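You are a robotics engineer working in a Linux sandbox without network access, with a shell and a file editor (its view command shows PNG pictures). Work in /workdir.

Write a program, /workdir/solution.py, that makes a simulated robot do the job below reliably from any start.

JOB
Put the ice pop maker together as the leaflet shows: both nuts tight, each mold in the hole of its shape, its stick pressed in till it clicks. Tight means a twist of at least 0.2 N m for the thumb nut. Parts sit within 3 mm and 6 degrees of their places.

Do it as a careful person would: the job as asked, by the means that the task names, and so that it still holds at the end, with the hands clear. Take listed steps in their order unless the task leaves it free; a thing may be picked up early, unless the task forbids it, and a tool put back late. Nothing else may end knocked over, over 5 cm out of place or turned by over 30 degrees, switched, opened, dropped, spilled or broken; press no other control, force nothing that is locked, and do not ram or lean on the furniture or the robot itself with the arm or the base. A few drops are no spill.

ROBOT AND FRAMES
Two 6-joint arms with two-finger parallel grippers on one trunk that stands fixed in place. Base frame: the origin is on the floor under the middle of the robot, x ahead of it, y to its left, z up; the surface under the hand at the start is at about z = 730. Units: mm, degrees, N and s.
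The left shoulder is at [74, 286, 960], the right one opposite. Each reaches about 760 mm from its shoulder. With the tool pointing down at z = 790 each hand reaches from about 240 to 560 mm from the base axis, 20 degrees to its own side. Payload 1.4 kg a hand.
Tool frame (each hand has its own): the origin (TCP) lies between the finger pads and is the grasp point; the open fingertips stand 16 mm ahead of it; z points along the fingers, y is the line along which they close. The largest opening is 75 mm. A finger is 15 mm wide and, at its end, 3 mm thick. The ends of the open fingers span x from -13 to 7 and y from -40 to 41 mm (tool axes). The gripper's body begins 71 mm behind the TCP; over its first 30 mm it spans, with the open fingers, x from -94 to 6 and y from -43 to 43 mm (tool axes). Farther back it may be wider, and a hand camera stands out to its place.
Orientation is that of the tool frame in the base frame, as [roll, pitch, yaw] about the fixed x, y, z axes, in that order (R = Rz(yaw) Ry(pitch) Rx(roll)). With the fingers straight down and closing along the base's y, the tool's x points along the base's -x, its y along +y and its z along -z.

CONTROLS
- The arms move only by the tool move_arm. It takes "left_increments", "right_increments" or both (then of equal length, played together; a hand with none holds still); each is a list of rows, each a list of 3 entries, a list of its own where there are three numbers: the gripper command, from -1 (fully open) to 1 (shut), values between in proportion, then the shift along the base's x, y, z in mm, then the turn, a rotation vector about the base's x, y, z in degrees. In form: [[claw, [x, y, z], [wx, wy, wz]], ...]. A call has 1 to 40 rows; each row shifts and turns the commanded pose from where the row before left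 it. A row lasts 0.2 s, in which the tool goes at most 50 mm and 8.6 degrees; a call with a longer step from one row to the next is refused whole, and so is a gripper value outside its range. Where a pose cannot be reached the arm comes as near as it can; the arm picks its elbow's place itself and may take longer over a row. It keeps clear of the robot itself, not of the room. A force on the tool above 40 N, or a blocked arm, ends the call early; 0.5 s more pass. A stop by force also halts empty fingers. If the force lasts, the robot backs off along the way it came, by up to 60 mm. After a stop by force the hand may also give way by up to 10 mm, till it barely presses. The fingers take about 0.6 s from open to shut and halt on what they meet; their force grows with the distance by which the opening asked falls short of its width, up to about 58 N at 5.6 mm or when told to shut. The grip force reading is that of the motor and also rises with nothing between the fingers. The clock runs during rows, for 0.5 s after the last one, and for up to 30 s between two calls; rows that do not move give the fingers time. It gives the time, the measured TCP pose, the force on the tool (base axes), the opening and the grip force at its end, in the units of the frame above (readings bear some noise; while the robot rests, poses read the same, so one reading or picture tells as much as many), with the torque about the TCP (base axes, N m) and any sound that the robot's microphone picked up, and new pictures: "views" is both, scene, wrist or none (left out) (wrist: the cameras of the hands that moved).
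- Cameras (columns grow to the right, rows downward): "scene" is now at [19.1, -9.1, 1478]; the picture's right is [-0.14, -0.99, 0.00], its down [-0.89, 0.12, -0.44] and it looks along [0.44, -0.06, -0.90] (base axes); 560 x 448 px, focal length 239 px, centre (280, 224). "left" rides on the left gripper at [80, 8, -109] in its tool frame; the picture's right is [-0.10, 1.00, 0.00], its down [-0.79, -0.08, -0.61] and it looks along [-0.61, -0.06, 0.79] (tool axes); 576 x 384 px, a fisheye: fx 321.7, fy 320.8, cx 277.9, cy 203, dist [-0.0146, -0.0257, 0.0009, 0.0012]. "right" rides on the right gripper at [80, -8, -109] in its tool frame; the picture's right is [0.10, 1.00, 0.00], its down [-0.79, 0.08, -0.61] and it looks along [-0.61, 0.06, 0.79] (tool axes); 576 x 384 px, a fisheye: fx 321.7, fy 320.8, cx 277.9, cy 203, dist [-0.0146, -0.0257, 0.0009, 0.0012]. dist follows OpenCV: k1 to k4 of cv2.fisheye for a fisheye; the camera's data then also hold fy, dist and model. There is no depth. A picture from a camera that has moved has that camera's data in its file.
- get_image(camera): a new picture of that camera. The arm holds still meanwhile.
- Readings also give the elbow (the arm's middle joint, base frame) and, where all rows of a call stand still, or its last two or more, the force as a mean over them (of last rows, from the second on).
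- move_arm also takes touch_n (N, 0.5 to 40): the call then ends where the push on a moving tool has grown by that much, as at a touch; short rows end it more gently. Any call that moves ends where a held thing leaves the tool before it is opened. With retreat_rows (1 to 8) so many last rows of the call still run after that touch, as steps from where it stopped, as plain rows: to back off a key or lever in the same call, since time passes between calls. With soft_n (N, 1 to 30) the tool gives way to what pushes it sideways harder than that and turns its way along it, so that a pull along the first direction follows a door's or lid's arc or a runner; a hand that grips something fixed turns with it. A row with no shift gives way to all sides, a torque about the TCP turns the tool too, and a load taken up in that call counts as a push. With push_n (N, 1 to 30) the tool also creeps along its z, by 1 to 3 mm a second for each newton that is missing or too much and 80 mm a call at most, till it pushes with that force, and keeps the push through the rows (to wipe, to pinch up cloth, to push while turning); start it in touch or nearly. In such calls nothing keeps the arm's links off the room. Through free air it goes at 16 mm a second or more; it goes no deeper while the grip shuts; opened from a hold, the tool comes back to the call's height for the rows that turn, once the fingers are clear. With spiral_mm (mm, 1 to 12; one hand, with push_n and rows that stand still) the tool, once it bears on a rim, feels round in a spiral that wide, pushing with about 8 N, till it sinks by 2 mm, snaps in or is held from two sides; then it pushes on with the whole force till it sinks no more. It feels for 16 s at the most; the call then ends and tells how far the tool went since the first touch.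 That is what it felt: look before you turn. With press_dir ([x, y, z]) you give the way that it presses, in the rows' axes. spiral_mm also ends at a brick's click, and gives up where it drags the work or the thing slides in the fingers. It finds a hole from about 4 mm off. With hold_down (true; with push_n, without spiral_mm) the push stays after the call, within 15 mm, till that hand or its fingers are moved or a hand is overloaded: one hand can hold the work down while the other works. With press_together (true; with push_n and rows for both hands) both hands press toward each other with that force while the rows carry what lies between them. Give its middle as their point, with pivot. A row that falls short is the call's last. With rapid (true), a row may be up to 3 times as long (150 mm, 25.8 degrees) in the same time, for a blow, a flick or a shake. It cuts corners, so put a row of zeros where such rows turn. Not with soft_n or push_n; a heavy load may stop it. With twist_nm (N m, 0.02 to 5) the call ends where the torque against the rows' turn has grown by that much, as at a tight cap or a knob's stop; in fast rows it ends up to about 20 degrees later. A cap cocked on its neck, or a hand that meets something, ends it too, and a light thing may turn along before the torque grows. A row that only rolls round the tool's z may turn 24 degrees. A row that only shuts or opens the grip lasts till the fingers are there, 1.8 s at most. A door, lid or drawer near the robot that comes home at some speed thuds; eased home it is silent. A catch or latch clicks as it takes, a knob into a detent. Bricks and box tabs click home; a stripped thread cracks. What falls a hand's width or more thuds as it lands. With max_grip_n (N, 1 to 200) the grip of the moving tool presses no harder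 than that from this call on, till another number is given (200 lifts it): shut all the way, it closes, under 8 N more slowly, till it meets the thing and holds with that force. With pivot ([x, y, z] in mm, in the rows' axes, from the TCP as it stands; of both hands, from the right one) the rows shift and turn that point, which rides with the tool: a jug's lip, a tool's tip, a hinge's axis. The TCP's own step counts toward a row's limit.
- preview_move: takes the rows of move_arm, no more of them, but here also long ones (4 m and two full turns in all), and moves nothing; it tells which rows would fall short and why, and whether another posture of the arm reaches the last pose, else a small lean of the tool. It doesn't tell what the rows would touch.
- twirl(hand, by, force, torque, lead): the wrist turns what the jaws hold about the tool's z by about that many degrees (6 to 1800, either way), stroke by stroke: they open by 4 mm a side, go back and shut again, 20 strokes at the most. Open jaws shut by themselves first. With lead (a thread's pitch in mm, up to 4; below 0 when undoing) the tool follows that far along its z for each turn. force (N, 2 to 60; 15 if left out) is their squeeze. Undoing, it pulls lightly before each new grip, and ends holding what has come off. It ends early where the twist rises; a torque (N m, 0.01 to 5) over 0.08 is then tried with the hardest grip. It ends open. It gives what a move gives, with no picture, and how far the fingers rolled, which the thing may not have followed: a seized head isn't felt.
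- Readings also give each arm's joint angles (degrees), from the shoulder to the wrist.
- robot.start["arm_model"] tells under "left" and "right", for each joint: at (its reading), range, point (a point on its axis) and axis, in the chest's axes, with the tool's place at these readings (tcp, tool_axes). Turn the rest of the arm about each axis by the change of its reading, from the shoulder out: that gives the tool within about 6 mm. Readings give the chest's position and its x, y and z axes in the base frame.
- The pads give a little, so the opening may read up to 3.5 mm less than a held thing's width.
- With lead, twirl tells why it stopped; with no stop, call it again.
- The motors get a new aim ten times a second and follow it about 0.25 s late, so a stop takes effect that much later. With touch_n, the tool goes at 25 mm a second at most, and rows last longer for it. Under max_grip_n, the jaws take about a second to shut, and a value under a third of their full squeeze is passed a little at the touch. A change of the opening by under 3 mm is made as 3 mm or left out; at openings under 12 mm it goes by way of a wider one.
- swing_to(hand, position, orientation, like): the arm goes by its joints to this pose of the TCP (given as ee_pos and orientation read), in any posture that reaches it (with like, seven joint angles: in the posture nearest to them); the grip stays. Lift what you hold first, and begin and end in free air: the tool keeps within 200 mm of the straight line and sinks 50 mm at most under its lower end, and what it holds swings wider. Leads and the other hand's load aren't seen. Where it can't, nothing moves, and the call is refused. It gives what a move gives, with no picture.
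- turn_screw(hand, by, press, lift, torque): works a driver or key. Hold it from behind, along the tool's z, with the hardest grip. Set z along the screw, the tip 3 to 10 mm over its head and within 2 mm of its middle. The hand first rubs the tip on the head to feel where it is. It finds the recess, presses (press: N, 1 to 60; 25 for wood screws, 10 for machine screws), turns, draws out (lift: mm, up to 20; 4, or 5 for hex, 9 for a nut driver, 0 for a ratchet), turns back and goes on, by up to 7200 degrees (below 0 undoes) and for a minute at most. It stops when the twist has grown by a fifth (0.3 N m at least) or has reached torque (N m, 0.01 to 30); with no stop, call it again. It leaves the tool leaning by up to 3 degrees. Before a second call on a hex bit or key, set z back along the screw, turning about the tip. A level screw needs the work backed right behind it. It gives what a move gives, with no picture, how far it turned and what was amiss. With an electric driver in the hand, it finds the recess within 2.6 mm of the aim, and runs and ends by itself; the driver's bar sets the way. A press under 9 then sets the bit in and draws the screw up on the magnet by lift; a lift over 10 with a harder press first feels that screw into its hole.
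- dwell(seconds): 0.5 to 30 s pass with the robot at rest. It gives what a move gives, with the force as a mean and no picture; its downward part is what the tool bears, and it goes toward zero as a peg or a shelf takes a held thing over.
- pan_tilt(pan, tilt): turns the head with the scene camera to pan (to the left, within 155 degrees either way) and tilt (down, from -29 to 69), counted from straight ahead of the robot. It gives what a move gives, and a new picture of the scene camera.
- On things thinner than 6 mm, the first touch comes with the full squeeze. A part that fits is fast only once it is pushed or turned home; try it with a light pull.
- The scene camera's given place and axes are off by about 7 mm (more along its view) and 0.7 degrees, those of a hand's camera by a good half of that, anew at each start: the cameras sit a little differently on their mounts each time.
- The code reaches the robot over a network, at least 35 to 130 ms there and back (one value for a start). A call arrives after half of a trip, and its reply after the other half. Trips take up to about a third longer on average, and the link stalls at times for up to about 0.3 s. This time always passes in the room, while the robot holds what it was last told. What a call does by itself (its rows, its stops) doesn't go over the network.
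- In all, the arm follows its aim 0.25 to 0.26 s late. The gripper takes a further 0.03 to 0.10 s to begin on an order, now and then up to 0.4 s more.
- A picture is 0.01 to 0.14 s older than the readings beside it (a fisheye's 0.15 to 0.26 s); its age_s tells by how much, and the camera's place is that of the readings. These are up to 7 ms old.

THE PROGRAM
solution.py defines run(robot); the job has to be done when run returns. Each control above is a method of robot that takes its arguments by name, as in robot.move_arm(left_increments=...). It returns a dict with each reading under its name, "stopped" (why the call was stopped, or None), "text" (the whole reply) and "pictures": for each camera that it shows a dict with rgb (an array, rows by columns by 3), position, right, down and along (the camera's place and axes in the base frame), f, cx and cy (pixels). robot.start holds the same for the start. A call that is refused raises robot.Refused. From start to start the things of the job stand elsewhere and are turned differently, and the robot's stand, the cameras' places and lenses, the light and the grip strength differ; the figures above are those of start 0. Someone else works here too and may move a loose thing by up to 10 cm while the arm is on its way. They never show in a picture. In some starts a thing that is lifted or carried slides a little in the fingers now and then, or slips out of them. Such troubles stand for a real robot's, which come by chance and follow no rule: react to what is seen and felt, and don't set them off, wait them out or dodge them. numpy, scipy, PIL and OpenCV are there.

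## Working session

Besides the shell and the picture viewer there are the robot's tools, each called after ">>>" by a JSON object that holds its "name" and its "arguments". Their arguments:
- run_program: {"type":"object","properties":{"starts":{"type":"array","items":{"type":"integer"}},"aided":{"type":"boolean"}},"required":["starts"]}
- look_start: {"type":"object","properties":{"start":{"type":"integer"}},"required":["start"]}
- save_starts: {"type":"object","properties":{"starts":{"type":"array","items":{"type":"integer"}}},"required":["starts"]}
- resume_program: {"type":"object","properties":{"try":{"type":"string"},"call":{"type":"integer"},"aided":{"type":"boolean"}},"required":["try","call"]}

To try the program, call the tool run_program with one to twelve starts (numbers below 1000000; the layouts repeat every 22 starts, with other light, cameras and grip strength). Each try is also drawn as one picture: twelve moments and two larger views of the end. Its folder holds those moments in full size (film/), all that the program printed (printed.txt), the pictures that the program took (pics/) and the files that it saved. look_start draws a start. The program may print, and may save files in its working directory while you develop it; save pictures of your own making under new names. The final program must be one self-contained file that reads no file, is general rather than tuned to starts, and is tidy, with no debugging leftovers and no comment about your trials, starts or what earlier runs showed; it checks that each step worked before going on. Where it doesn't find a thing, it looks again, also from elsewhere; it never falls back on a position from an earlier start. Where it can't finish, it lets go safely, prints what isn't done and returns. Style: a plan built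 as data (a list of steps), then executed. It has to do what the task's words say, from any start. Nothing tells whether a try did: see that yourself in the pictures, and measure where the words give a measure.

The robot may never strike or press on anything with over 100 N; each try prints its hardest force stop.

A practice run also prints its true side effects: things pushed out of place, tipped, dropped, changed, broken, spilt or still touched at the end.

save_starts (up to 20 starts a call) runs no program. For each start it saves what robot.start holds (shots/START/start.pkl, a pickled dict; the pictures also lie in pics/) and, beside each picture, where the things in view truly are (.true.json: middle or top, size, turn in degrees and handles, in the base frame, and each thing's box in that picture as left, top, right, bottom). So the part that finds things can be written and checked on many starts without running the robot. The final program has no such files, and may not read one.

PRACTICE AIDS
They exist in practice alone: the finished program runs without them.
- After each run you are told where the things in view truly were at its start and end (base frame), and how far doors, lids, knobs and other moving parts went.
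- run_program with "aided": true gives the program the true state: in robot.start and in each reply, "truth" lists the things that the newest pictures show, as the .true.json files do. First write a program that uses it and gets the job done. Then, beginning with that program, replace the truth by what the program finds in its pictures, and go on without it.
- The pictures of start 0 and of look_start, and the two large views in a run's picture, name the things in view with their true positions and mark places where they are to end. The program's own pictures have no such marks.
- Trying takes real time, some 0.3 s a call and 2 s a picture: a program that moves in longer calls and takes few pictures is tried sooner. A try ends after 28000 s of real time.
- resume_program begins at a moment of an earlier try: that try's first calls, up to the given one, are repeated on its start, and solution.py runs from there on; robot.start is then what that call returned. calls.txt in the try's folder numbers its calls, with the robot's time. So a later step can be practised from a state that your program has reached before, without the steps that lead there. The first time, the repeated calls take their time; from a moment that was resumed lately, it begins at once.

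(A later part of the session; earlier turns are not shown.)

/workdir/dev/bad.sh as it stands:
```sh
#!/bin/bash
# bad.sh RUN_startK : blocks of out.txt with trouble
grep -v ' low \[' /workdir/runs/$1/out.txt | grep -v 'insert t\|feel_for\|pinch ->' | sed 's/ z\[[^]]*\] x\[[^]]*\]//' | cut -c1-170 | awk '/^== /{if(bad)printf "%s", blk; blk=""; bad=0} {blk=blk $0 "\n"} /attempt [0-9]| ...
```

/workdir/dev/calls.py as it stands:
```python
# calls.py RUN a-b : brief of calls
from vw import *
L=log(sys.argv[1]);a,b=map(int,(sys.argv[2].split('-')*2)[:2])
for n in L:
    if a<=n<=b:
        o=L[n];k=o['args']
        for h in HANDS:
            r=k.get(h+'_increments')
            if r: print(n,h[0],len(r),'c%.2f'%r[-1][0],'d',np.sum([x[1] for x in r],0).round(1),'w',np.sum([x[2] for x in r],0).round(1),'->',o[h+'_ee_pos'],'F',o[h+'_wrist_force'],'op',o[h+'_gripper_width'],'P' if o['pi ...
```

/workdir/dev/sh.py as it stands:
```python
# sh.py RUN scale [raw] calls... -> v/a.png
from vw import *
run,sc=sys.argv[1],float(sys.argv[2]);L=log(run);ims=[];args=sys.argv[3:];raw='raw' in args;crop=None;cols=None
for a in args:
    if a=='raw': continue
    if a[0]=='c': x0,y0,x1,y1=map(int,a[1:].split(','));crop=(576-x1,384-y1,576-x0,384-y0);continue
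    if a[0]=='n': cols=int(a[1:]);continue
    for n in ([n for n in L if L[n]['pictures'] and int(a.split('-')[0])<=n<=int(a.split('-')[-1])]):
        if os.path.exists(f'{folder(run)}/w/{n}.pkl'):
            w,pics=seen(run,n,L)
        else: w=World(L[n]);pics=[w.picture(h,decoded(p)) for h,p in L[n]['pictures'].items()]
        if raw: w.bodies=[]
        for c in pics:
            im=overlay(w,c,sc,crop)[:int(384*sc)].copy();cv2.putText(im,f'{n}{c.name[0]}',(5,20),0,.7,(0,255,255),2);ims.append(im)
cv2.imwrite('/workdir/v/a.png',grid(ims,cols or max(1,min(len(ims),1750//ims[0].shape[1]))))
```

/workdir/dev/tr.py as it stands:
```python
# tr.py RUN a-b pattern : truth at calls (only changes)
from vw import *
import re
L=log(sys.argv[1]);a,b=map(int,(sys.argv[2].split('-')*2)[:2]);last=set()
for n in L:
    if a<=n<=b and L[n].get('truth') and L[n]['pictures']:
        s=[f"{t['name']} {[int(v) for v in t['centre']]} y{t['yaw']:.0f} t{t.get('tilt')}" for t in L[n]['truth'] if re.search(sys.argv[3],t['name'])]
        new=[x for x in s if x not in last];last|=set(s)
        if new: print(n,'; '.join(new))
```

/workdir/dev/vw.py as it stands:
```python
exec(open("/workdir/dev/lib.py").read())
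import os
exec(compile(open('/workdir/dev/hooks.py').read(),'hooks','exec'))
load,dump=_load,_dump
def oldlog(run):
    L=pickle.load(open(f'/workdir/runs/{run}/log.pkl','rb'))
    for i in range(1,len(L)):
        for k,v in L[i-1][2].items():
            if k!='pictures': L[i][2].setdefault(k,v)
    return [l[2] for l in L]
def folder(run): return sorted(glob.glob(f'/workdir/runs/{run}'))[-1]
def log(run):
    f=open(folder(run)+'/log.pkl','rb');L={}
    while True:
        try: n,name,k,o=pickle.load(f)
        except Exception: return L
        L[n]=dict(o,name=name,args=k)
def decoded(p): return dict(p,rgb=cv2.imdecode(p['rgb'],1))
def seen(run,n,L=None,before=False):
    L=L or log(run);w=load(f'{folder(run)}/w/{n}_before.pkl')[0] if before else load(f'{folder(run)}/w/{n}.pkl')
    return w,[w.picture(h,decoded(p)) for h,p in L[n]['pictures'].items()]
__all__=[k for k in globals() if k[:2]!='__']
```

>>> {"name": "run_program", "arguments": {"starts": [24,26,27,28,29,30,32,33,40,42], "aided": true}}

```text
start 24: the program ran to its end; ended at 2080 s after 1066 calls; force stops 0; side effects: none; picture: runs/038_start24/film.png
truly, at the start (base frame, mm): freezer base middle [490.0, -65.0, 747.0], turned -90.0 degrees; end stand middle [440.0, -450.0, 782.0], turned -90.0 degrees; end stand middle [535.0, -450.0, 782.0], turned -90.0 degrees; mold plate middle [440.0, 310.0, 761.0], turned 0.0 degrees; round mold middle [350.0, 200.0, 782.0], turned 0.0 degrees; round mold middle [350.0, 138.0, 782.0], turned 0.0 degrees; square mold middle [440.0, 200.0, 782.0], turned 0.0 degrees; square mold middle [453.0, 124.0, 782.0], turned 109.0 degrees; flat mold middle [530.0, 200.0, 782.0], turned 0.0 degrees; flat mold middle [530.0, 138.0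, 782.0], turned 0.0 degrees; thumb nut middle [308.0, -341.0, 747.0], turned 151.0 degrees; thumb nut middle [317.0, -444.0, 747.0], turned -65.0 degrees; round pop stick middle [440.0, -280.0, 800.0], turned -90.0 degrees; round pop stick middle [365.0, -355.0, 800.0], turned -90.0 degrees; square pop stick middle [515.0, -355.0, 800.0], turned -90.0 degrees; square pop stick middle [279.0, -252.0, 752.0], turned -149.0 degrees
truly, at the end (base frame, mm): freezer base middle [432.0, -64.0, 747.0], turned -92.0 degrees; end stand middle [429.0, -182.0, 794.0], turned -92.0 degrees; mold plate middle [432.0, -64.0, 831.0], turned -91.0 degrees; round mold middle [389.0, 4.0, 797.0], turned -31.0 degrees; round mold middle [473.0, -132.0, 797.0], turned -4.0 degrees; square mold middle [389.0, -62.0, 797.0], turned -1.0 degrees; square mold middle [475.0, -64.0, 797.0], turned 179.0 degrees; flat mold middle [476.0, 1.0, 797.0], turned -92.0 degrees; flat mold middle [388.0, -129.0, 797.0], turned -91.0 degrees; thumb nut middle [436.0, 54.0, 834.0], turned -155.0 degrees; thumb nut middle [429.0, -182.0, 834.0], turned 81.0 degrees; round pop stick middle [389.0, 4.0, 834.0], turned -92.0 degrees; round pop stick middle [473.0, -132.0, 834.0], turned 89.0 degrees; square pop stick middle [475.0, -64.0, 834.0], turned 87.0 degrees; square pop stick middle [389.0, -62.0, 834.0], turned 89.0 degrees; flat pop stick middle [476.0, 0.0, 834.0], turned -92.0 degrees
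left [] fails 1 t 2080.0

start 26: the program ran to its end; ended at 2112 s after 1100 calls; force stops 0; side effects: none; picture: runs/038_start26/film.png
truly, at the start (base frame, mm): freezer base middle [540.0, -15.0, 747.0], turned -90.0 degrees; end stand middle [490.0, -400.0, 782.0], turned -90.0 degrees; end stand middle [585.0, -400.0, 782.0], turned -90.0 degrees; mold plate middle [490.0, 360.0, 761.0], turned 0.0 degrees; round mold middle [400.0, 250.0, 782.0], turned 0.0 degrees; round mold middle [354.0, 176.0, 782.0], turned -19.0 degrees; square mold middle [490.0, 250.0, 782.0], turned 0.0 degrees; square mold middle [470.0, 166.0, 782.0], turned -105.0 degrees; flat mold middle [580.0, 250.0, 782.0], turned 0.0 degrees; flat mold middle [580.0, 188.0, 782.0], turned 0.0 degrees; thumb nut middle [542.0, -361.0, 747.0], turned -132.0 degrees; thumb nut middle [335.0, -214.0, 744.0], turned -165.0 degrees; round pop stick middle [490.0, -230.0, 800.0], turned -90.0 degrees; round pop stick middle [314.0, -329.0, 754.0], turned -171.0 degrees; square pop stick middle [565.0, -305.0, 800.0], turned -90.0 degrees; square pop stick middle [362.0, -424.0, 760.0], turned 52.0 degrees
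truly, at the end (base frame, mm): freezer base middle [442.0, -21.0, 747.0], turned -92.0 degrees; end stand middle [438.0, -139.0, 794.0], turned -92.0 degrees; mold plate middle [443.0, -20.0, 831.0], turned -92.0 degrees; round mold middle [401.0, 47.0, 797.0], turned -31.0 degrees; round mold middle [483.0, -89.0, 797.0], turned -63.0 degrees; square mold middle [485.0, -22.0, 797.0], turned 88.0 degrees; square mold middle [399.0, -19.0, 797.0], turned -92.0 degrees; flat mold middle [487.0, 44.0, 797.0], turned -91.0 degrees; flat mold middle [397.0, -85.0, 797.0], turned -92.0 degrees; thumb nut middle [447.0, 97.0, 834.0], turned -90.0 degrees; thumb nut middle [438.0, -139.0, 834.0], turned -170.0 degrees; round pop stick middle [483.0, -89.0, 834.0], turned -93.0 degrees; round pop stick middle [401.0, 47.0, 834.0], turned -93.0 degrees; square pop stick middle [485.0, -22.0, 834.0], turned -91.0 degrees; square pop stick middle [399.0, -19.0, 834.0], turned 87.0 degrees; flat pop stick middle [487.0, 45.0, 834.0], turned -92.0 degrees
left [] fails 5 t 2112.0

start 27: the program ran to its end; ended at 1263 s after 566 calls; force stops 0; side effects: none; picture: runs/038_start27/film.png
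truly, at the start (base frame, mm): freezer base middle [440.0, -15.0, 747.0], turned -90.0 degrees; end stand middle [390.0, -400.0, 782.0], turned -90.0 degrees; end stand middle [485.0, -400.0, 782.0], turned -90.0 degrees; mold plate middle [390.0, 360.0, 761.0], turned 0.0 degrees; round mold middle [300.0, 250.0, 782.0], turned 0.0 degrees; round mold middle [294.0, 167.0, 782.0], turned 41.0 degrees; square mold middle [390.0, 250.0, 782.0], turned 0.0 degrees; square mold middle [370.0, 166.0, 782.0], turned 11.0 degrees; flat mold middle [480.0, 250.0, 782.0], turned 0.0 degrees; flat mold middle [480.0, 188.0, 782.0], turned 0.0 degrees; thumb nut middle [235.0, -310.0, 744.0], turned -105.0 degrees; thumb nut middle [239.0, -371.0, 745.0], turned -49.0 degrees; round pop stick middle [390.0, -230.0, 800.0], turned -90.0 degrees; round pop stick middle [328.0, -446.0, 762.0], turned -63.0 degrees; square pop stick middle [465.0, -305.0, 800.0], turned -90.0 degrees; square pop stick middle [315.0, -230.0, 800.0], turned -90.0 degrees
truly, at the end (base frame, mm): freezer base middle [440.0, -15.0, 747.0], turned -90.0 degrees; end stand middle [440.0, 102.0, 794.0], turned -90.0 degrees; mold plate middle [439.0, -15.0, 832.0], turned -90.0 degrees; round mold middle [300.0, 250.0, 782.0], turned 0.0 degrees; round mold middle [294.0, 167.0, 782.0], turned 41.0 degrees; square mold middle [390.0, 250.0, 782.0], turned 0.0 degrees; square mold middle [370.0, 166.0, 782.0], turned 11.0 degrees; flat mold middle [480.0, 250.0, 782.0], turned 0.0 degrees; flat mold middle [480.0, 188.0, 782.0], turned 0.0 degrees; thumb nut middle [440.0, -134.0, 834.0], turned 97.0 degrees; thumb nut middle [433.0, 143.0, 743.0], turned 9.0 degrees; round pop stick middle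 [390.0, -230.0, 800.0], turned -90.0 degrees; round pop stick middle [328.0, -446.0, 762.0], turned -63.0 degrees; square pop stick middle [465.0, -305.0, 800.0], turned -90.0 degrees; square pop stick middle [315.0, -230.0, 800.0], turned -90.0 degrees; flat pop stick middle [253.0, -174.0, 747.0], turned 178.0 degrees
left ['screw left nut', 'place far round mold', 'place far square mold'] fails 12 t 1263.1

start 28: the program ran to its end; ended at 1945 s after 1008 calls; force stops 0; side effects: none; picture: runs/038_start28/film.png
truly, at the start (base frame, mm): freezer base middle [469.0, -59.0, 747.0], turned -90.0 degrees; end stand middle [440.0, -450.0, 782.0], turned -90.0 degrees; end stand middle [535.0, -450.0, 782.0], turned -90.0 degrees; mold plate middle [440.0, 310.0, 761.0], turned 0.0 degrees; round mold middle [350.0, 200.0, 782.0], turned 0.0 degrees; round mold middle [313.0, 128.0, 782.0], turned -172.0 degrees; square mold middle [440.0, 200.0, 782.0], turned 0.0 degrees; square mold middle [440.0, 138.0, 782.0], turned 0.0 degrees; flat mold middle [530.0, 200.0, 782.0], turned 0.0 degrees; flat mold middle [530.0, 138.0, 782.0], turned 0.0 degrees; thumb nut middle [360.0, -480.0, 747.0], turned -23.0 degrees; thumb nut middle [316.0, -377.0, 747.0], turned -85.0 degrees; round pop stick middle [440.0, -280.0, 800.0], turned -90.0 degrees; round pop stick middle [299.0, -279.0, 762.0], turned -121.0 degrees; square pop stick middle [515.0, -355.0, 800.0], turned -90.0 degrees; square pop stick middle [365.0, -280.0, 800.0], turned -90.0 degrees
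truly, at the end (base frame, mm): freezer base middle [444.0, -59.0, 747.0], turned -90.0 degrees; end stand middle [445.0, -177.0, 794.0], turned -90.0 degrees; mold plate middle [444.0, -60.0, 831.0], turned -89.0 degrees; round mold middle [401.0, 4.0, 797.0], turned -29.0 degrees; round mold middle [487.0, -126.0, 797.0], turned 150.0 degrees; square mold middle [401.0, -60.0, 797.0], turned 1.0 degrees; square mold middle [487.0, -60.0, 797.0], turned -90.0 degrees; flat mold middle [403.0, -126.0, 797.0], turned 91.0 degrees; flat mold middle [486.0, 7.0, 797.0], turned 91.0 degrees; thumb nut middle [445.0, -177.0, 834.0], turned -171.0 degrees; thumb nut middle [444.0, 59.0, 834.0], turned 175.0 degrees; round pop stick middle [487.0, -126.0, 834.0], turned -93.0 degrees; round pop stick middle [401.0, 4.0, 834.0], turned -87.0 degrees; square pop stick middle [401.0, -60.0, 834.0], turned 91.0 degrees; square pop stick middle [487.0, -60.0, 834.0], turned -90.0 degrees; flat pop stick middle [403.0, -126.0, 834.0], turned -90.0 degrees
left [] fails 1 t 1945.2

start 29: the program ran to its end; ended at 1855 s after 922 calls; force stops 0; side effects: none; picture: runs/038_start29/film.png
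truly, at the start (base frame, mm): freezer base middle [465.0, -161.0, 747.0], turned -88.0 degrees; end stand middle [440.0, -550.0, 782.0], turned -90.0 degrees; end stand middle [535.0, -550.0, 782.0], turned -90.0 degrees; mold plate middle [440.0, 210.0, 761.0], turned 0.0 degrees; round mold middle [350.0, 100.0, 782.0], turned 0.0 degrees; round mold middle [316.0, 29.0, 782.0], turned 154.0 degrees; square mold middle [440.0, 100.0, 782.0], turned 0.0 degrees; square mold middle [440.0, 38.0, 782.0], turned 0.0 degrees; flat mold middle [530.0, 100.0, 782.0], turned 0.0 degrees; flat mold middle [530.0, 38.0, 782.0], turned 0.0 degrees; thumb nut middle [377.0, -581.0, 747.0], turned -161.0 degrees; thumb nut middle [325.0, -580.0, 747.0], turned -90.0 degrees; round pop stick middle [440.0, -380.0, 800.0], turned -90.0 degrees; round pop stick middle [271.0, -493.0, 754.0], turned 131.0 degrees; square pop stick middle [446.0, -499.0, 760.0], turned 125.0 degrees; square pop stick middle [365.0, -380.0, 800.0], turned -90.0 degrees
truly, at the end (base frame, mm): freezer base middle [432.0, -155.0, 747.0], turned -85.0 degrees; end stand middle [444.0, -272.0, 794.0], turned -85.0 degrees; mold plate middle [432.0, -155.0, 831.0], turned -85.0 degrees; round mold middle [384.0, -94.0, 797.0], turned -11.0 degrees; round mold middle [481.0, -218.0, 797.0], turned 121.0 degrees; square mold middle [389.0, -160.0, 797.0], turned 5.0 degrees; square mold middle [475.0, -152.0, 797.0], turned 5.0 degrees; flat mold middle [469.0, -85.0, 797.0], turned -85.0 degrees; flat mold middle [395.0, -225.0, 797.0], turned -84.0 degrees; thumb nut middle [422.0, -38.0, 834.0], turned -14.0 degrees; thumb nut middle [444.0, -272.0, 834.0], turned 51.0 degrees; round pop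 stick middle [481.0, -218.0, 834.0], turned 96.0 degrees; round pop stick middle [384.0, -94.0, 834.0], turned 96.0 degrees; square pop stick middle [389.0, -160.0, 834.0], turned -85.0 degrees; square pop stick middle [475.0, -152.0, 834.0], turned 95.0 degrees; flat pop stick middle [469.0, -86.0, 835.0], turned 95.0 degrees
left [] fails 0 t 1855.2

start 30: the program ran to its end; ended at 2110 s after 1101 calls; force stops 0; side effects: none; picture: runs/038_start30/film.png
truly, at the start (base frame, mm): freezer base middle [490.0, 35.0, 747.0], turned -90.0 degrees; end stand middle [440.0, -350.0, 782.0], turned -90.0 degrees; end stand middle [535.0, -350.0, 782.0], turned -90.0 degrees; mold plate middle [440.0, 410.0, 761.0], turned 0.0 degrees; round mold middle [350.0, 300.0, 782.0], turned 0.0 degrees; round mold middle [350.0, 238.0, 782.0], turned 0.0 degrees; square mold middle [440.0, 300.0, 782.0], turned 0.0 degrees; square mold middle [421.0, 220.0, 782.0], turned -73.0 degrees; flat mold middle [530.0, 300.0, 782.0], turned 0.0 degrees; flat mold middle [530.0, 238.0, 782.0], turned 0.0 degrees; thumb nut middle [353.0, -359.0, 747.0], turned -146.0 degrees; thumb nut middle [436.0, -310.0, 747.0], turned 97.0 degrees; round pop stick middle [440.0, -180.0, 800.0], turned -90.0 degrees; round pop stick middle [365.0, -255.0, 800.0], turned -90.0 degrees; square pop stick middle [281.0, -170.0, 752.0], turned 132.0 degrees; flat pop stick middle [272.0, -248.0, 750.0], turned 17.0 degrees
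truly, at the end (base frame, mm): freezer base middle [454.0, 37.0, 747.0], turned -89.0 degrees; mold plate middle [454.0, 37.0, 831.0], turned -89.0 degrees; round mold middle [498.0, -28.0, 797.0], turned 21.0 degrees; round mold middle [410.0, 103.0, 797.0], turned -29.0 degrees; square mold middle [411.0, 36.0, 797.0], turned 1.0 degrees; square mold middle [497.0, 38.0, 797.0], turned -89.0 degrees; flat mold middle [496.0, 104.0, 797.0], turned -89.0 degrees; flat mold middle [413.0, -30.0, 797.0], turned -89.0 degrees; thumb nut middle [457.0, -81.0, 834.0], turned 66.0 degrees; thumb nut middle [452.0, 155.0, 834.0], turned -174.0 degrees; round pop stick middle [498.0, -28.0, 834.0], turned -89.0 degrees; round pop stick middle [410.0, 103.0, 834.0], turned -89.0 degrees; square pop stick middle [411.0, 36.0, 834.0], turned 91.0 degrees; square pop stick middle [497.0, 38.0, 834.0], turned -92.0 degrees; flat pop stick middle [496.0, 104.0, 834.0], turned -89.0 degrees; flat pop stick middle [413.0, -31.0, 834.0], turned 92.0 degrees
left [] fails 1 t 2110.4

start 32: the program ran to its end; ended at 1735 s after 920 calls; force stops 0; side effects: none; picture: runs/038_start32/film.png
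truly, at the start (base frame, mm): freezer base middle [440.0, -65.0, 747.0], turned -90.0 degrees; end stand middle [390.0, -450.0, 782.0], turned -90.0 degrees; end stand middle [485.0, -450.0, 782.0], turned -90.0 degrees; mold plate middle [390.0, 310.0, 761.0], turned 0.0 degrees; round mold middle [300.0, 200.0, 782.0], turned 0.0 degrees; round mold middle [300.0, 138.0, 782.0], turned 0.0 degrees; square mold middle [390.0, 200.0, 782.0], turned 0.0 degrees; square mold middle [390.0, 138.0, 782.0], turned 0.0 degrees; flat mold middle [480.0, 200.0, 782.0], turned 0.0 degrees; flat mold middle [480.0, 138.0, 782.0], turned 0.0 degrees; thumb nut middle [260.0, -410.0, 747.0], turned 58.0 degrees; thumb nut middle [324.0, -456.0, 747.0], turned 147.0 degrees; round pop stick middle [390.0, -280.0, 800.0], turned -90.0 degrees; round pop stick middle [315.0, -355.0, 800.0], turned -90.0 degrees; square pop stick middle [467.0, -402.0, 760.0], turned -32.0 degrees; square pop stick middle [315.0, -280.0, 800.0], turned -90.0 degrees
truly, at the end (base frame, mm): freezer base middle [440.0, -65.0, 747.0], turned -90.0 degrees; end stand middle [440.0, 53.0, 794.0], turned -91.0 degrees; end stand middle [440.0, -183.0, 794.0], turned -90.0 degrees; mold plate middle [440.0, -64.0, 831.0], turned -90.0 degrees; round mold middle [396.0, 3.0, 797.0], turned -58.0 degrees; round mold middle [482.0, -131.0, 797.0], turned -30.0 degrees; square mold middle [396.0, -64.0, 797.0], turned 0.0 degrees; square mold middle [482.0, -64.0, 797.0], turned 1.0 degrees; flat mold middle [482.0, 2.0, 797.0], turned -90.0 degrees; flat mold middle [397.0, -130.0, 797.0], turned -90.0 degrees; thumb nut middle [440.0, 53.0, 834.0], turned 141.0 degrees; thumb nut middle [440.0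, -183.0, 834.0], turned 18.0 degrees; round pop stick middle [396.0, 3.0, 834.0], turned -90.0 degrees; round pop stick middle [482.0, -131.0, 834.0], turned 91.0 degrees; square pop stick middle [396.0, -64.0, 834.0], turned 92.0 degrees; square pop stick middle [482.0, -64.0, 834.0], turned -89.0 degrees
left [] fails 2 t 1734.8

start 33: the program ran to its end; ended at 2204 s after 732 calls; force stops 0; side effects: none; picture: runs/038_start33/film.png
truly, at the start (base frame, mm): freezer base middle [540.0, 35.0, 747.0], turned -90.0 degrees; end stand middle [490.0, -350.0, 782.0], turned -90.0 degrees; end stand middle [585.0, -350.0, 782.0], turned -90.0 degrees; mold plate middle [490.0, 410.0, 761.0], turned 0.0 degrees; round mold middle [400.0, 300.0, 782.0], turned 0.0 degrees; round mold middle [400.0, 238.0, 782.0], turned 0.0 degrees; square mold middle [490.0, 300.0, 782.0], turned 0.0 degrees; square mold middle [492.0, 219.0, 782.0], turned -98.0 degrees; flat mold middle [580.0, 300.0, 782.0], turned 0.0 degrees; flat mold middle [580.0, 238.0, 782.0], turned 0.0 degrees; thumb nut middle [353.0, -279.0, 747.0], turned -140.0 degrees; thumb nut middle [332.0, -377.0, 744.0], turned 115.0 degrees; round pop stick middle [490.0, -180.0, 800.0], turned -90.0 degrees; round pop stick middle [465.0, -295.0, 762.0], turned 177.0 degrees; square pop stick middle [565.0, -255.0, 800.0], turned -90.0 degrees; square pop stick middle [415.0, -180.0, 800.0], turned -90.0 degrees
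truly, at the end (base frame, mm): freezer base middle [540.0, 35.0, 747.0], turned -90.0 degrees; end stand middle [486.0, -346.0, 782.0], turned -91.0 degrees; end stand middle [580.0, -348.0, 782.0], turned -91.0 degrees; mold plate middle [490.0, 410.0, 761.0], turned 0.0 degrees; round mold middle [400.0, 300.0, 782.0], turned 0.0 degrees; round mold middle [400.0, 238.0, 782.0], turned 0.0 degrees; square mold middle [490.0, 300.0, 782.0], turned 0.0 degrees; square mold middle [492.0, 219.0, 782.0], turned -98.0 degrees; flat mold middle [580.0, 300.0, 782.0], turned 0.0 degrees; flat mold middle [580.0, 238.0, 782.0], turned 0.0 degrees; thumb nut middle [350.0, -274.0, 747.0], turned -141.0 degrees; thumb nut middle [330.0, -374.0, 744.0], turned 124.0 degrees; round pop stick middle [489.0, -175.0, 800.0], turned -91.0 degrees; round pop stick middle [461.0, -291.0, 762.0], turned 176.0 degrees; square pop stick middle [562.0, -253.0, 800.0], turned -91.0 degrees; square pop stick middle [411.0, -175.0, 800.0], turned -92.0 degrees
left ['survey', 'draw near base', 'stand up sticks'] fails 12 t 2203.8

start 40: the program ran to its end; ended at 2036 s after 1024 calls; force stops 1, the hardest at 40 N; side effects: none; picture: runs/038_start40/film.png
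truly, at the start (base frame, mm): freezer base middle [440.0, -15.0, 747.0], turned -90.0 degrees; end stand middle [390.0, -400.0, 782.0], turned -90.0 degrees; end stand middle [485.0, -400.0, 782.0], turned -90.0 degrees; mold plate middle [390.0, 360.0, 761.0], turned 0.0 degrees; round mold middle [300.0, 250.0, 782.0], turned 0.0 degrees; round mold middle [331.0, 176.0, 782.0], turned -91.0 degrees; square mold middle [390.0, 250.0, 782.0], turned 0.0 degrees; square mold middle [390.0, 188.0, 782.0], turned 0.0 degrees; flat mold middle [480.0, 250.0, 782.0], turned 0.0 degrees; flat mold middle [480.0, 188.0, 782.0], turned 0.0 degrees; thumb nut middle [315.0, -370.0, 747.0], turned -90.0 degrees; thumb nut middle [324.0, -421.0, 747.0], turned 177.0 degrees; round pop stick middle [246.0, -223.0, 762.0], turned -119.0 degrees; round pop stick middle [272.0, -290.0, 799.0], turned -131.0 degrees; square pop stick middle [465.0, -305.0, 800.0], turned -90.0 degrees; square pop stick middle [257.0, -374.0, 760.0], turned -83.0 degrees
truly, at the end (base frame, mm): freezer base middle [440.0, -15.0, 747.0], turned -90.0 degrees; end stand middle [440.0, -133.0, 794.0], turned -91.0 degrees; mold plate middle [440.0, -15.0, 831.0], turned -90.0 degrees; round mold middle [397.0, 52.0, 797.0], turned 51.0 degrees; round mold middle [484.0, -80.0, 797.0], turned -120.0 degrees; square mold middle [397.0, -15.0, 797.0], turned 0.0 degrees; square mold middle [483.0, -14.0, 797.0], turned 91.0 degrees; flat mold middle [397.0, -81.0, 797.0], turned -90.0 degrees; flat mold middle [483.0, 51.0, 797.0], turned 91.0 degrees; thumb nut middle [440.0, -133.0, 834.0], turned 130.0 degrees; thumb nut middle [440.0, 103.0, 834.0], turned 114.0 degrees; round pop stick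 middle [397.0, 52.0, 834.0], turned 89.0 degrees; round pop stick middle [484.0, -80.0, 834.0], turned -91.0 degrees; square pop stick middle [483.0, -14.0, 834.0], turned -90.0 degrees; square pop stick middle [397.0, -15.0, 834.0], turned -89.0 degrees; flat pop stick middle [483.0, 52.0, 834.0], turned -89.0 degrees
left [] fails 6 t 2035.8

start 42: the program ran to its end; ended at 2586 s after 1328 calls; force stops 0; side effects: none; picture: runs/038_start42/film.png
truly, at the start (base frame, mm): freezer base middle [390.0, -115.0, 747.0], turned -90.0 degrees; end stand middle [340.0, -500.0, 782.0], turned -90.0 degrees; end stand middle [435.0, -500.0, 782.0], turned -90.0 degrees; mold plate middle [340.0, 260.0, 761.0], turned 0.0 degrees; round mold middle [250.0, 150.0, 782.0], turned 0.0 degrees; round mold middle [250.0, 88.0, 782.0], turned 0.0 degrees; square mold middle [340.0, 150.0, 782.0], turned 0.0 degrees; square mold middle [340.0, 88.0, 782.0], turned 0.0 degrees; flat mold middle [430.0, 150.0, 782.0], turned 0.0 degrees; flat mold middle [430.0, 88.0, 782.0], turned 0.0 degrees; thumb nut middle [268.0, -534.0, 747.0], turned -159.0 degrees; thumb nut middle [211.0, -513.0, 747.0], turned 74.0 degrees; round pop stick middle [270.0, -454.0, 762.0], turned 109.0 degrees; round pop stick middle [206.0, -355.0, 762.0], turned 92.0 degrees; square pop stick middle [200.0, -438.0, 760.0], turned -29.0 degrees; square pop stick middle [404.0, -446.0, 760.0], turned 128.0 degrees
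truly, at the end (base frame, mm): freezer base middle [390.0, -115.0, 747.0], turned -90.0 degrees; end stand middle [390.0, -233.0, 794.0], turned -91.0 degrees; end stand middle [390.0, 3.0, 794.0], turned -91.0 degrees; mold plate middle [391.0, -115.0, 831.0], turned -90.0 degrees; round mold middle [346.0, -50.0, 797.0], turned -32.0 degrees; round mold middle [434.0, -181.0, 797.0], turned -46.0 degrees; square mold middle [348.0, -116.0, 797.0], turned 0.0 degrees; square mold middle [433.0, -115.0, 797.0], turned -90.0 degrees; flat mold middle [349.0, -181.0, 797.0], turned 90.0 degrees; flat mold middle [434.0, -49.0, 797.0], turned -90.0 degrees; thumb nut middle [390.0, -233.0, 834.0], turned 73.0 degrees; thumb nut middle [390.0, 3.0, 834.0], turned -50.0 degrees; round pop stick middle [434.0, -181.0, 834.0], turned -88.0 degrees; round pop stick middle [346.0, -50.0, 834.0], turned -89.0 degrees; square pop stick middle [348.0, -116.0, 834.0], turned -89.0 degrees; square pop stick middle [433.0, -115.0, 834.0], turned -91.0 degrees
left [] fails 4 t 2585.7
```

```bash
cd /workdir; awk 'NR%25==1' /tmp/mem.log | head -30 | tr '\n' '|'; sort -k2 -n /tmp/mem.log | head -1; for s in 24 26 27 28 30 32 33 40 42; do echo == $s; grep -E "attempt [0-9]+:|recovering|heard: [^s]|stopped.*force" runs/038_start$s/out.txt | cut -c1-150; done
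```

```text
08:10:44 3609 1 14 0.75|08:14:55 1640 21 279 11.40|08:19:06 1689 21 303 1.23|08:23:17 1681 21 303 0.61|08:27:27 1753 21 311 0.87|08:31:38 1687 21 345 0.76|08:35:49 1660 21 323 0.43|08:40:00 1645 21 323 0.97|08:44:10 1649 21 332 1.01|08:48:21 1588 21 389 1.38|08:52:32 1587 21 387 1.23|08:56:43 1734 19 387 2.56|09:00:54 1781 19 326 1.08|09:05:04 2071 17 256 0.45|09:09:15 2406 14 256 0.95|09:13:25 2608 11 256 0.42|09:17:36 3390 3 247 0.18|09:21:46 3403 3 247 0.37|09:25:57 3403 3 247 0.13|09:30:07 3413 3 247 0.00|08:14:45 1579 21 279 11.11
== 24
place right stand, attempt 1: the stand does not sit in its place
== 26
plug near flat stick, attempt 1: the right hand does not get to the flat stick
plug near flat stick, attempt 2: the right hand does not get to the flat stick
plug near flat stick, attempt 3: the right hand does not get to the flat stick
plug near flat stick, attempt 4: the right hand does not get to the flat stick
plug near flat stick, attempt 5: the right hand does not get to the flat stick
== 27
screw left nut, attempt 1: the nut has slipped out of the right hand
screw left nut, attempt 2: the nut does not go in
screw left nut, attempt 3: the nut lies the other way up
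screw left nut, attempt 4: no way is found to bring the nut to its place
screw left nut, attempt 5: no way is found to bring the nut to its place
screw left nut, attempt 6: no way is found to bring the nut to its place
screw left nut, attempt 7: the nut does not go in
screw left nut, attempt 8: the nut is not where it was
screw left nut, attempt 9: no way is found to bring the nut to its place
screw left nut, attempt 10: no way is found to bring the nut to its place
screw left nut, attempt 11: no way is found to bring the nut to its place
screw left nut, attempt 12: no way is found to bring the nut to its place
== 28
screw left nut, attempt 1: the nut had to be pushed into the open
== 30
screw left nut, attempt 1: the nut is not between the fingers
== 32
place left stand, attempt 1: the right hand finds no free way
plug near square stick, attempt 1: the flat stick is not where it was
== 33
survey, attempt 1: the right hand finds no free way
survey, attempt 2: the leaflet is not seen
survey, attempt 3: the leaflet is not seen
survey, attempt 4: the leaflet is not seen
survey, attempt 5: the leaflet is not seen
survey, attempt 6: the leaflet is not seen
survey, attempt 7: the leaflet is not seen
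survey, attempt 8: the leaflet is not seen
survey, attempt 9: the leaflet is not seen
survey, attempt 10: the leaflet is not seen
survey, attempt 11: the leaflet is not seen
survey, attempt 12: the leaflet is not seen
== 40
plug far flat stick, attempt 1: the flat stick does not click
plug far flat stick, attempt 2: the flat stick does not click
plug near round stick, attempt 1: the left hand does not get to the round stick
plug near round stick, attempt 2: the left hand does not get to the round stick
plug near round stick, attempt 3: the left hand does not get to the round stick
plug far flat stick, attempt 3: the flat stick does not click
  [947] stopped: stopped in row 4 (left hand): the force on the tool passed its limit at 40 N (the readings are from after the stop); the commanded po
== 42
place left stand, attempt 1: the stand does not go in
place left stand, attempt 2: the stand does not go in
place left stand, attempt 3: the stand does not go in
place left stand, attempt 4: the stand does not sit in its place
```

```bash
cd /workdir/dev; ./bad.sh 038_start27 | head -60; head -40 ../runs/038_start33/out.txt | cut -c1-170
```

```text
== [205] t=452.4 cpu=61 screw left nut #0
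  [205] pinch nut at [ 240. -369.  746.] right w25 z11 t19 c2.2 askew exit [ 0.  0. 25.]
  [0] way_out (1, array([ 0.,  0., 25.]))
  [217] take -> sup 0.80/20 off plan [ 1.4 -0.6 -1.3 -1.9 -3.7 -1.1]
  [217] put_down nut [442.  60. 825.] [0. 0. 1.]
  [218] stopped: stopped in row 6 (right hand): the held thing left the tool; the commanded pose is now the measured one
screw left nut, attempt 1: the nut has slipped out of the right hand
  [220] find_again nut [ 247.4 -372.8  750. ] sup 0.80/20
  [230] adopt -> nut [ 267.3 -342.1  751.8] sup 0.77/84 bore 0.0
== [230] t=511.5 cpu=82 screw left nut #1
  [230] pinch nut at [ 267. -342.  752.] right w18 z9 t24 c6.5 askew exit [  0. -21.  59.]
  [0] way_out (12, array([ -7., -28.,  59.]))
  [256] take -> sup 0.66/18 off plan [ 1.8  0.2  2.7  0.2 -3.4 -1.5]
  [256] hand_over [395. 122. 953.]
  [258] pinch nut at [399. 122. 961.] left w25 z11 t44 c3.2 exit None
  [270] hand_over -> sup 0.83/23 off plan [-0.2  0.3  0.8  0.1  2.6 -0. ]
screw left nut, attempt 2: the nut does not go in
== [347] t=762.5 cpu=125 screw left nut #2
  [347] put_down nut [335. 366. 737.] [0. 0. 1.]
  [355] put_down -> nut [336.8 366.3 747.7] sup 0.56/45
  [355] pinch nut at [337. 366. 748.] left w25 z11 t2 c0.2 exit [ 0.  0. 25.]
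screw left nut, attempt 3: the nut lies the other way up
== [357] t=785.3 cpu=132 screw left nut #3
  [357] pinch nut at [334. 366. 750.] left w25 z7 t13 c1.7 exit [ 0.  0. 25.]
  [0] way_out (1, array([ 0.,  0., 25.]))
  [369] take -> sup 0.65/34 off plan [ 1.3  0.4  1.3  0.8 -3.1  0.2]
  [369] hand_over [443. -34. 922.]
  [371] pinch nut at [446. -31. 921.] right w18 z9 t68 c6.0 exit None
  [383] hand_over -> sup 0.62/16 off plan [ 1.1 -0.7  0.   0.1  0.5 -1.4]
screw left nut, attempt 4: no way is found to bring the nut to its place
== [383] t=839.4 cpu=144 screw left nut #4
screw left nut, attempt 5: no way is found to bring the nut to its place
== [383] t=839.4 cpu=144 screw left nut #5
screw left nut, attempt 6: no way is found to bring the nut to its place
  [383] lay_aside nut [445.8 -33.9 918.6] sup 0.62/16
  [383] put_down nut [437. -75. 837.] [ 0.8 -0.6  0. ]
  [391] put_down -> nut [444.1 -78.5 839.7] sup 0.86/32
== [391] t=856.8 cpu=148 screw left nut #6
  [391] pinch nut at [444. -78. 840.] right w25 z7 t20 c2.7 exit [ 0.  0. 25.]
  [0] way_out (1, array([ 0.,  0., 25.]))
  [400] take -> sup 0.73/29 off plan [-2.2 -0.4  1.   0.1  0.7 -0.4]
  [400] hand_over [326.  79. 955.]
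  [402] pinch nut at [332.  78. 959.] left w25 z11 t66 c2.8 exit None
  [414] hand_over -> sup 0.91/24 off plan [-1.4 -0.9 -1.5 -0.1 -0.4  0.1]
screw left nut, attempt 7: the nut does not go in
== [497] t=1083.8 cpu=168 screw left nut #7
  [544] insert -> [ 9.4 -2.5  0.7]
screw left nut, attempt 8: the nut is not where it was
  [548] find_again nut [442.3 101.2 839.2] sup 0.00/48
  [565] adopt -> nut [435.1 144.2 744.2] sup 0.72/67 bore 4.2
== [565] t=1228.5 cpu=176 screw left nut #8
screw left nut, attempt 9: no way is found to bring the nut to its place
== [565] t=1228.5 cpu=200 screw left nut #9
screw left nut, attempt 10: no way is found to bring the nut to its place
== [565] t=1228.5 cpu=224 screw left nut #10
screw left nut, attempt 11: no way is found to bring the nut to its place
== [565] t=1228.5 cpu=246 screw left nut #11
screw left nut, attempt 12: no way is found to bring the nut to its place
== [0] t=0 cpu=1 survey #0
survey, attempt 1: the right hand finds no free way
  [43] adopt -> round mold [398.9 301.  782.3] z[-0.  0.  1.] x[-0.73 -0.68  0.  ] sup 0.69/268
  [43] adopt -> round mold [398.9 238.9 782.3] z[0. 0. 1.] x[ 0.72 -0.69  0.  ] sup 0.69/285
  [43] adopt -> square mold [488.8 301.4 782. ] z[0. 0. 1.] x[ 0. -1.  0.] sup 0.70/415
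  [43] adopt -> square mold [490.8 220.2 782.3] z[0. 0. 1.] x[-0.13 -0.99  0.01] sup 0.58/434
  [43] adopt -> flat mold [578.8 301.8 782. ] z[-0.  0.  1.] x[-1.    0.01 -0.  ] sup 0.65/362
  [43] adopt -> stand [ 444.7 -347.3  781.5] z[-0. -0.  1.] x[-0.  1.  0.] sup 0.74/244
  [43] adopt -> stand [ 539.8 -347.2  781.5] z[ 0.   -0.01  1.  ] x[-0.    1.    0.01] sup 0.73/222
  [43] adopt -> nut [ 287.4 -375.1  744. ] z[-0.33  0.03  0.94] x[ 0.92 -0.2   0.33] sup 0.69/138 bore 2.1
  [43] adopt -> nut [ 307.3 -276.7  748.2] z[0.02 0.01 1.  ] x[-0.98 -0.17  0.02] sup 0.69/132 bore 2.1
  [43] adopt -> round stick [ 420.2 -292.4  762.4] z[-0.96  0.05 -0.29] x[ 0.29  0.06 -0.96] sup 0.77/159
  [43] adopt -> round stick [ 444.3 -177.8  799.9] z[-0.    0.01  1.  ] x[-0.02  1.   -0.01] sup 0.63/222
  [43] adopt -> square stick [ 519.9 -252.3  800.2] z[-0.02 -0.01  1.  ] x[-0.01 -1.   -0.01] sup 0.69/285
  [43] adopt -> square stick [ 369.4 -177.8  800. ] z[-0.01  0.01  1.  ] x[-0.01  1.   -0.01] sup 0.56/232
  [43] adopt -> flat stick [ 256.4 -193.8  747.7] z[ 0.11 -0.97 -0.21] x[0.99 0.11 0.01] sup 0.67/517
  [53] low ['round stick 0.01/53?', 'square stick 0.00/59?']
  [55] low ['round stick 0.00/0?', 'square stick 0.00/0?']
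  [57] low ['round stick 0.00/0?', 'square stick 0.00/38?', 'flat stick 0.00/37']
  [60] low ['round mold 0.01/31', 'round mold 0.00/74?', 'square mold 0.00/44', 'square mold 0.01/59?', 'flat mold 0.05/63?', 'round stick 0.00/0?', 'square stick 0.82/30
  [62] low ['round mold 0.00/35?', 'square mold 0.00/34?', 'flat mold 0.00/5?', 'round stick 0.00/0?', 'square stick 0.79/33?']
  [64] low ['round mold 0.00/0?', 'square mold 0.00/0?', 'flat mold 0.00/0?', 'round stick 0.00/0?', 'square stick 0.00/0?']
  [66] low ['round mold 0.00/0?', 'square mold 0.00/0?', 'flat mold 0.00/0?', 'round stick 0.85/63?', 'square stick 0.83/75?']
  [68] low ['round mold 0.00/0?', 'square mold 0.00/0?', 'flat mold 0.00/0?', 'round stick 0.00/0?', 'square stick 0.00/0?']
  [68] adopt -> flat mold [578.8 239.7 782.1] z[0.   0.01 1.  ] x[-1. -0.  0.] sup 0.57/631
== [68] t=189.0 cpu=53 survey #1
survey, attempt 2: the leaflet is not seen
  [96] adopt -> round mold [399.1 238.9 782.1] z[-0.  0.  1.] x[ 0. -1.  0.] sup 0.71/425
  [96] adopt -> round mold [399.2 301.2 781.9] z[ 0. -0.  1.] x[ 0.9   0.45 -0.  ] sup 0.76/322
  [96] adopt -> square mold [488.5 301.3 782.1] z[ 0. -0.  1.] x[ 1. -0. -0.] sup 0.67/397
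  [96] adopt -> square mold [491.2 220.  781.5] z[ 0.01 -0.    1.  ] x[-0.99  0.14  0.01] sup 0.58/452
  [96] adopt -> flat mold [579.4 301.3 781.6] z[-0.  0.  1.] x[-1.   -0.01 -0.  ] sup 0.64/323
  [96] adopt -> flat mold [578.3 239.6 782. ] z[ 0. -0.  1.] x[ 1.    0.01 -0.  ] sup 0.54/367
  [96] adopt -> stand [ 539.2 -347.1  781.8] z[-0.01  0.    1.  ] x[-0.  1. -0.] sup 0.68/255
  [96] adopt -> stand [ 444.8 -347.2  781.5] z[-0.   -0.01  1.  ] x[-0.    1.    0.01] sup 0.73/214
  [96] adopt -> nut [ 287.4 -375.2  744.6] z[-0.33 -0.05  0.94] x[ 0.05 -1.   -0.03] sup 0.75/80 bore 0.4
  [96] adopt -> nut [ 307.3 -277.2  748.1] z[ 0.02 -0.    1.  ] x[-0.46 -0.89  0.01] sup 0.64/93 bore 1.2
  [96] adopt -> round stick [ 419.8 -292.3  762.2] z[-0.96  0.03 -0.28] x[ 0.28  0.02 -0.96] sup 0.75/174
  [96] adopt -> square stick [ 519.1 -252.1  800.1] z[-0.01 -0.    1.  ] x[-0.04  1.    0.  ] sup 0.52/243
  [96] adopt -> flat stick [ 519.3 -177.6  799.7] z[-0.02  0.01  1.  ] x[-0.01  1.   -0.01] sup 0.47/299
```

```bash
cd /workdir/dev; export OMP_NUM_THREADS=1 OPENBLAS_NUM_THREADS=1; python3 tr.py 038_start33 0-732 "stand|nut" | cut -c1-250 | head; python3 calls.py 038_start33 0-30 | cut -c1-140; python3 sh.py 038_start33 0.8 n4 0-30
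```

```text
0 end stand [490, -350, 782] y-90 t0; end stand [585, -350, 782] y-90 t0; thumb nut [353, -279, 747] y-140 t0; thumb nut [332, -377, 744] y115 t20
493 end stand [486, -346, 782] y-91 t0; end stand [580, -348, 782] y-91 t0; thumb nut [350, -274, 747] y-141 t0; thumb nut [330, -374, 744] y124 t24
1 l 14 c-1.00 d [-157.7  305.1  105.2] w [  6.7 -10.8  58.3] -> [186.5, 502.3, 1062.0] F [0.5, -0.2, -0.3] op 75.1   
2 l 2 c-1.00 d [0. 0. 0.] w [0. 0. 0.] -> [186.5, 502.3, 1062.0] F [0.5, 0.8, 0.7] op 75.1   
3 r 11 c-1.00 d [-92.4 -57.9 107.9] w [ -6.6 -13.2 -57.6] -> [186.7, -502.1, 1061.4] F [0.2, -0.5, -2.3] op 75.1   
4 r 2 c-1.00 d [0. 0. 0.] w [0. 0. 0.] -> [186.7, -502.1, 1061.4] F [0.0, 0.5, -1.2] op 75.1   
6 l 17 c-1.00 d [ 229.7 -149.6 -135.7] w [   6.5  -25.1 -100.2] -> [413.9, 353.8, 929.2] F [0.6, 1.0, 0.6] op 75.1   
7 l 1 c-1.00 d [0. 0. 0.] w [0. 0. 0.] -> [413.9, 353.9, 929.1] F [0.1, 0.5, 0.0] op 75.1 P  
8 l 20 c-1.00 d [ -66.6 -145.   -30.4] w [ 3.8  5.6 98.8] -> [350.4, 206.5, 898.4] F [1.5, 0.1, 1.2] op 75.1   
9 l 1 c-1.00 d [0. 0. 0.] w [0. 0. 0.] -> [350.4, 206.5, 898.4] F [0.9, 1.0, 0.4] op 75.1 P  
10 l 8 c-1.00 d [95.2 27.8 43.5] w [-22.1  12.4  25.1] -> [441.8, 234.9, 940.0] F [-5.2, 1.1, -1.2] op 75.1   
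11 l 1 c-1.00 d [0. 0. 0.] w [0. 0. 0.] -> [442.0, 234.7, 940.1] F [-1.1, -0.6, -0.2] op 75.1 P  
12 l 27 c-1.00 d [ 81.3  48.8 -15.3] w [  12.9   16.9 -173.5] -> [523.6, 285.2, 925.6] F [-1.2, 0.4, 0.1] op 75.1   
13 l 1 c-1.00 d [0. 0. 0.] w [0. 0. 0.] -> [523.6, 285.4, 925.6] F [-1.6, 0.3, -0.5] op 75.1 P  
14 l 24 c-1.00 d [-339.   216.7  137.4] w [-17.9 -22.8 149.5] -> [187.2, 502.6, 1061.5] F [1.2, 0.9, 0.0] op 75.1   
15 r 12 c-1.00 d [ 268.9   90.  -154.4] w [ 42.4   7.1 -23.7] -> [453.1, -411.5, 911.6] F [-1.8, 0.3, -0.4] op 75.1   
16 r 1 c-1.00 d [0. 0. 0.] w [0. 0. 0.] -> [453.1, -411.4, 911.6] F [-2.0, 1.0, -0.1] op 75.1 P  
17 r 12 c-1.00 d [-133.9  201.7   23.1] w [-36.1 -19.1  52.3] -> [321.7, -209.7, 932.3] F [1.3, 0.0, 0.0] op 75.1   
18 r 1 c-1.00 d [0. 0. 0.] w [0. 0. 0.] -> [321.6, -209.6, 932.3] F [1.2, 0.9, 0.8] op 75.1 P  
19 l 2 c-1.00 d [0. 0. 0.] w [0. 0. 0.] -> [187.0, 502.5, 1061.5] F [0.3, 0.2, 0.2] op 75.1   
20 r 13 c-1.00 d [-135.7 -290.7  131.3] w [ -1.2   3.6 -25.9] -> [185.1, -499.7, 1061.7] F [-0.1, 1.3, -3.0] op 75.1   
21 r 2 c-1.00 d [0. 0. 0.] w [0. 0. 0.] -> [185.1, -499.7, 1061.7] F [-0.2, 0.6, -1.8] op 75.1   
23 l 19 c-1.00 d [ 279.7 -329.8 -140.3] w [ 12.5  -8.9 -51.3] -> [463.6, 172.1, 922.5] F [0.6, 0.7, 0.8] op 75.1   
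24 l 1 c-1.00 d [0. 0. 0.] w [0. 0. 0.] -> [463.5, 172.0, 922.5] F [-0.5, 0.8, -0.1] op 75.1 P  
25 l 18 c-1.00 d [-249.6  310.9   -8.4] w [-16.8   6.5   3. ] -> [216.8, 482.8, 912.4] F [1.9, 0.4, 0.7] op 75.1   
26 l 1 c-1.00 d [0. 0. 0.] w [0. 0. 0.] -> [216.8, 482.7, 912.4] F [0.4, 0.1, 0.1] op 75.1 P  
27 l 20 c-1.00 d [ 196.8 -264.6    1. ] w [   0.7  -18.2 -120. ] -> [411.8, 219.7, 913.9] F [-4.4, -0.8, -1.6] op 75.1   
28 l 1 c-1.00 d [0. 0. 0.] w [0. 0. 0.] -> [411.9, 219.3, 914.0] F [-0.8, -0.5, -0.1] op 75.1 P  
29 l 12 c-1.00 d [ 38.2 248.8   2. ] w [33.   7.4 57.7] -> [450.6, 463.6, 917.7] F [0.7, 0.3, 0.3] op 75.1   
30 l 1 c-1.00 d [0. 0. 0.] w [0. 0. 0.] -> [450.5, 463.6, 917.6] F [-1.3, -0.7, -0.4] op 75.1 P  
```

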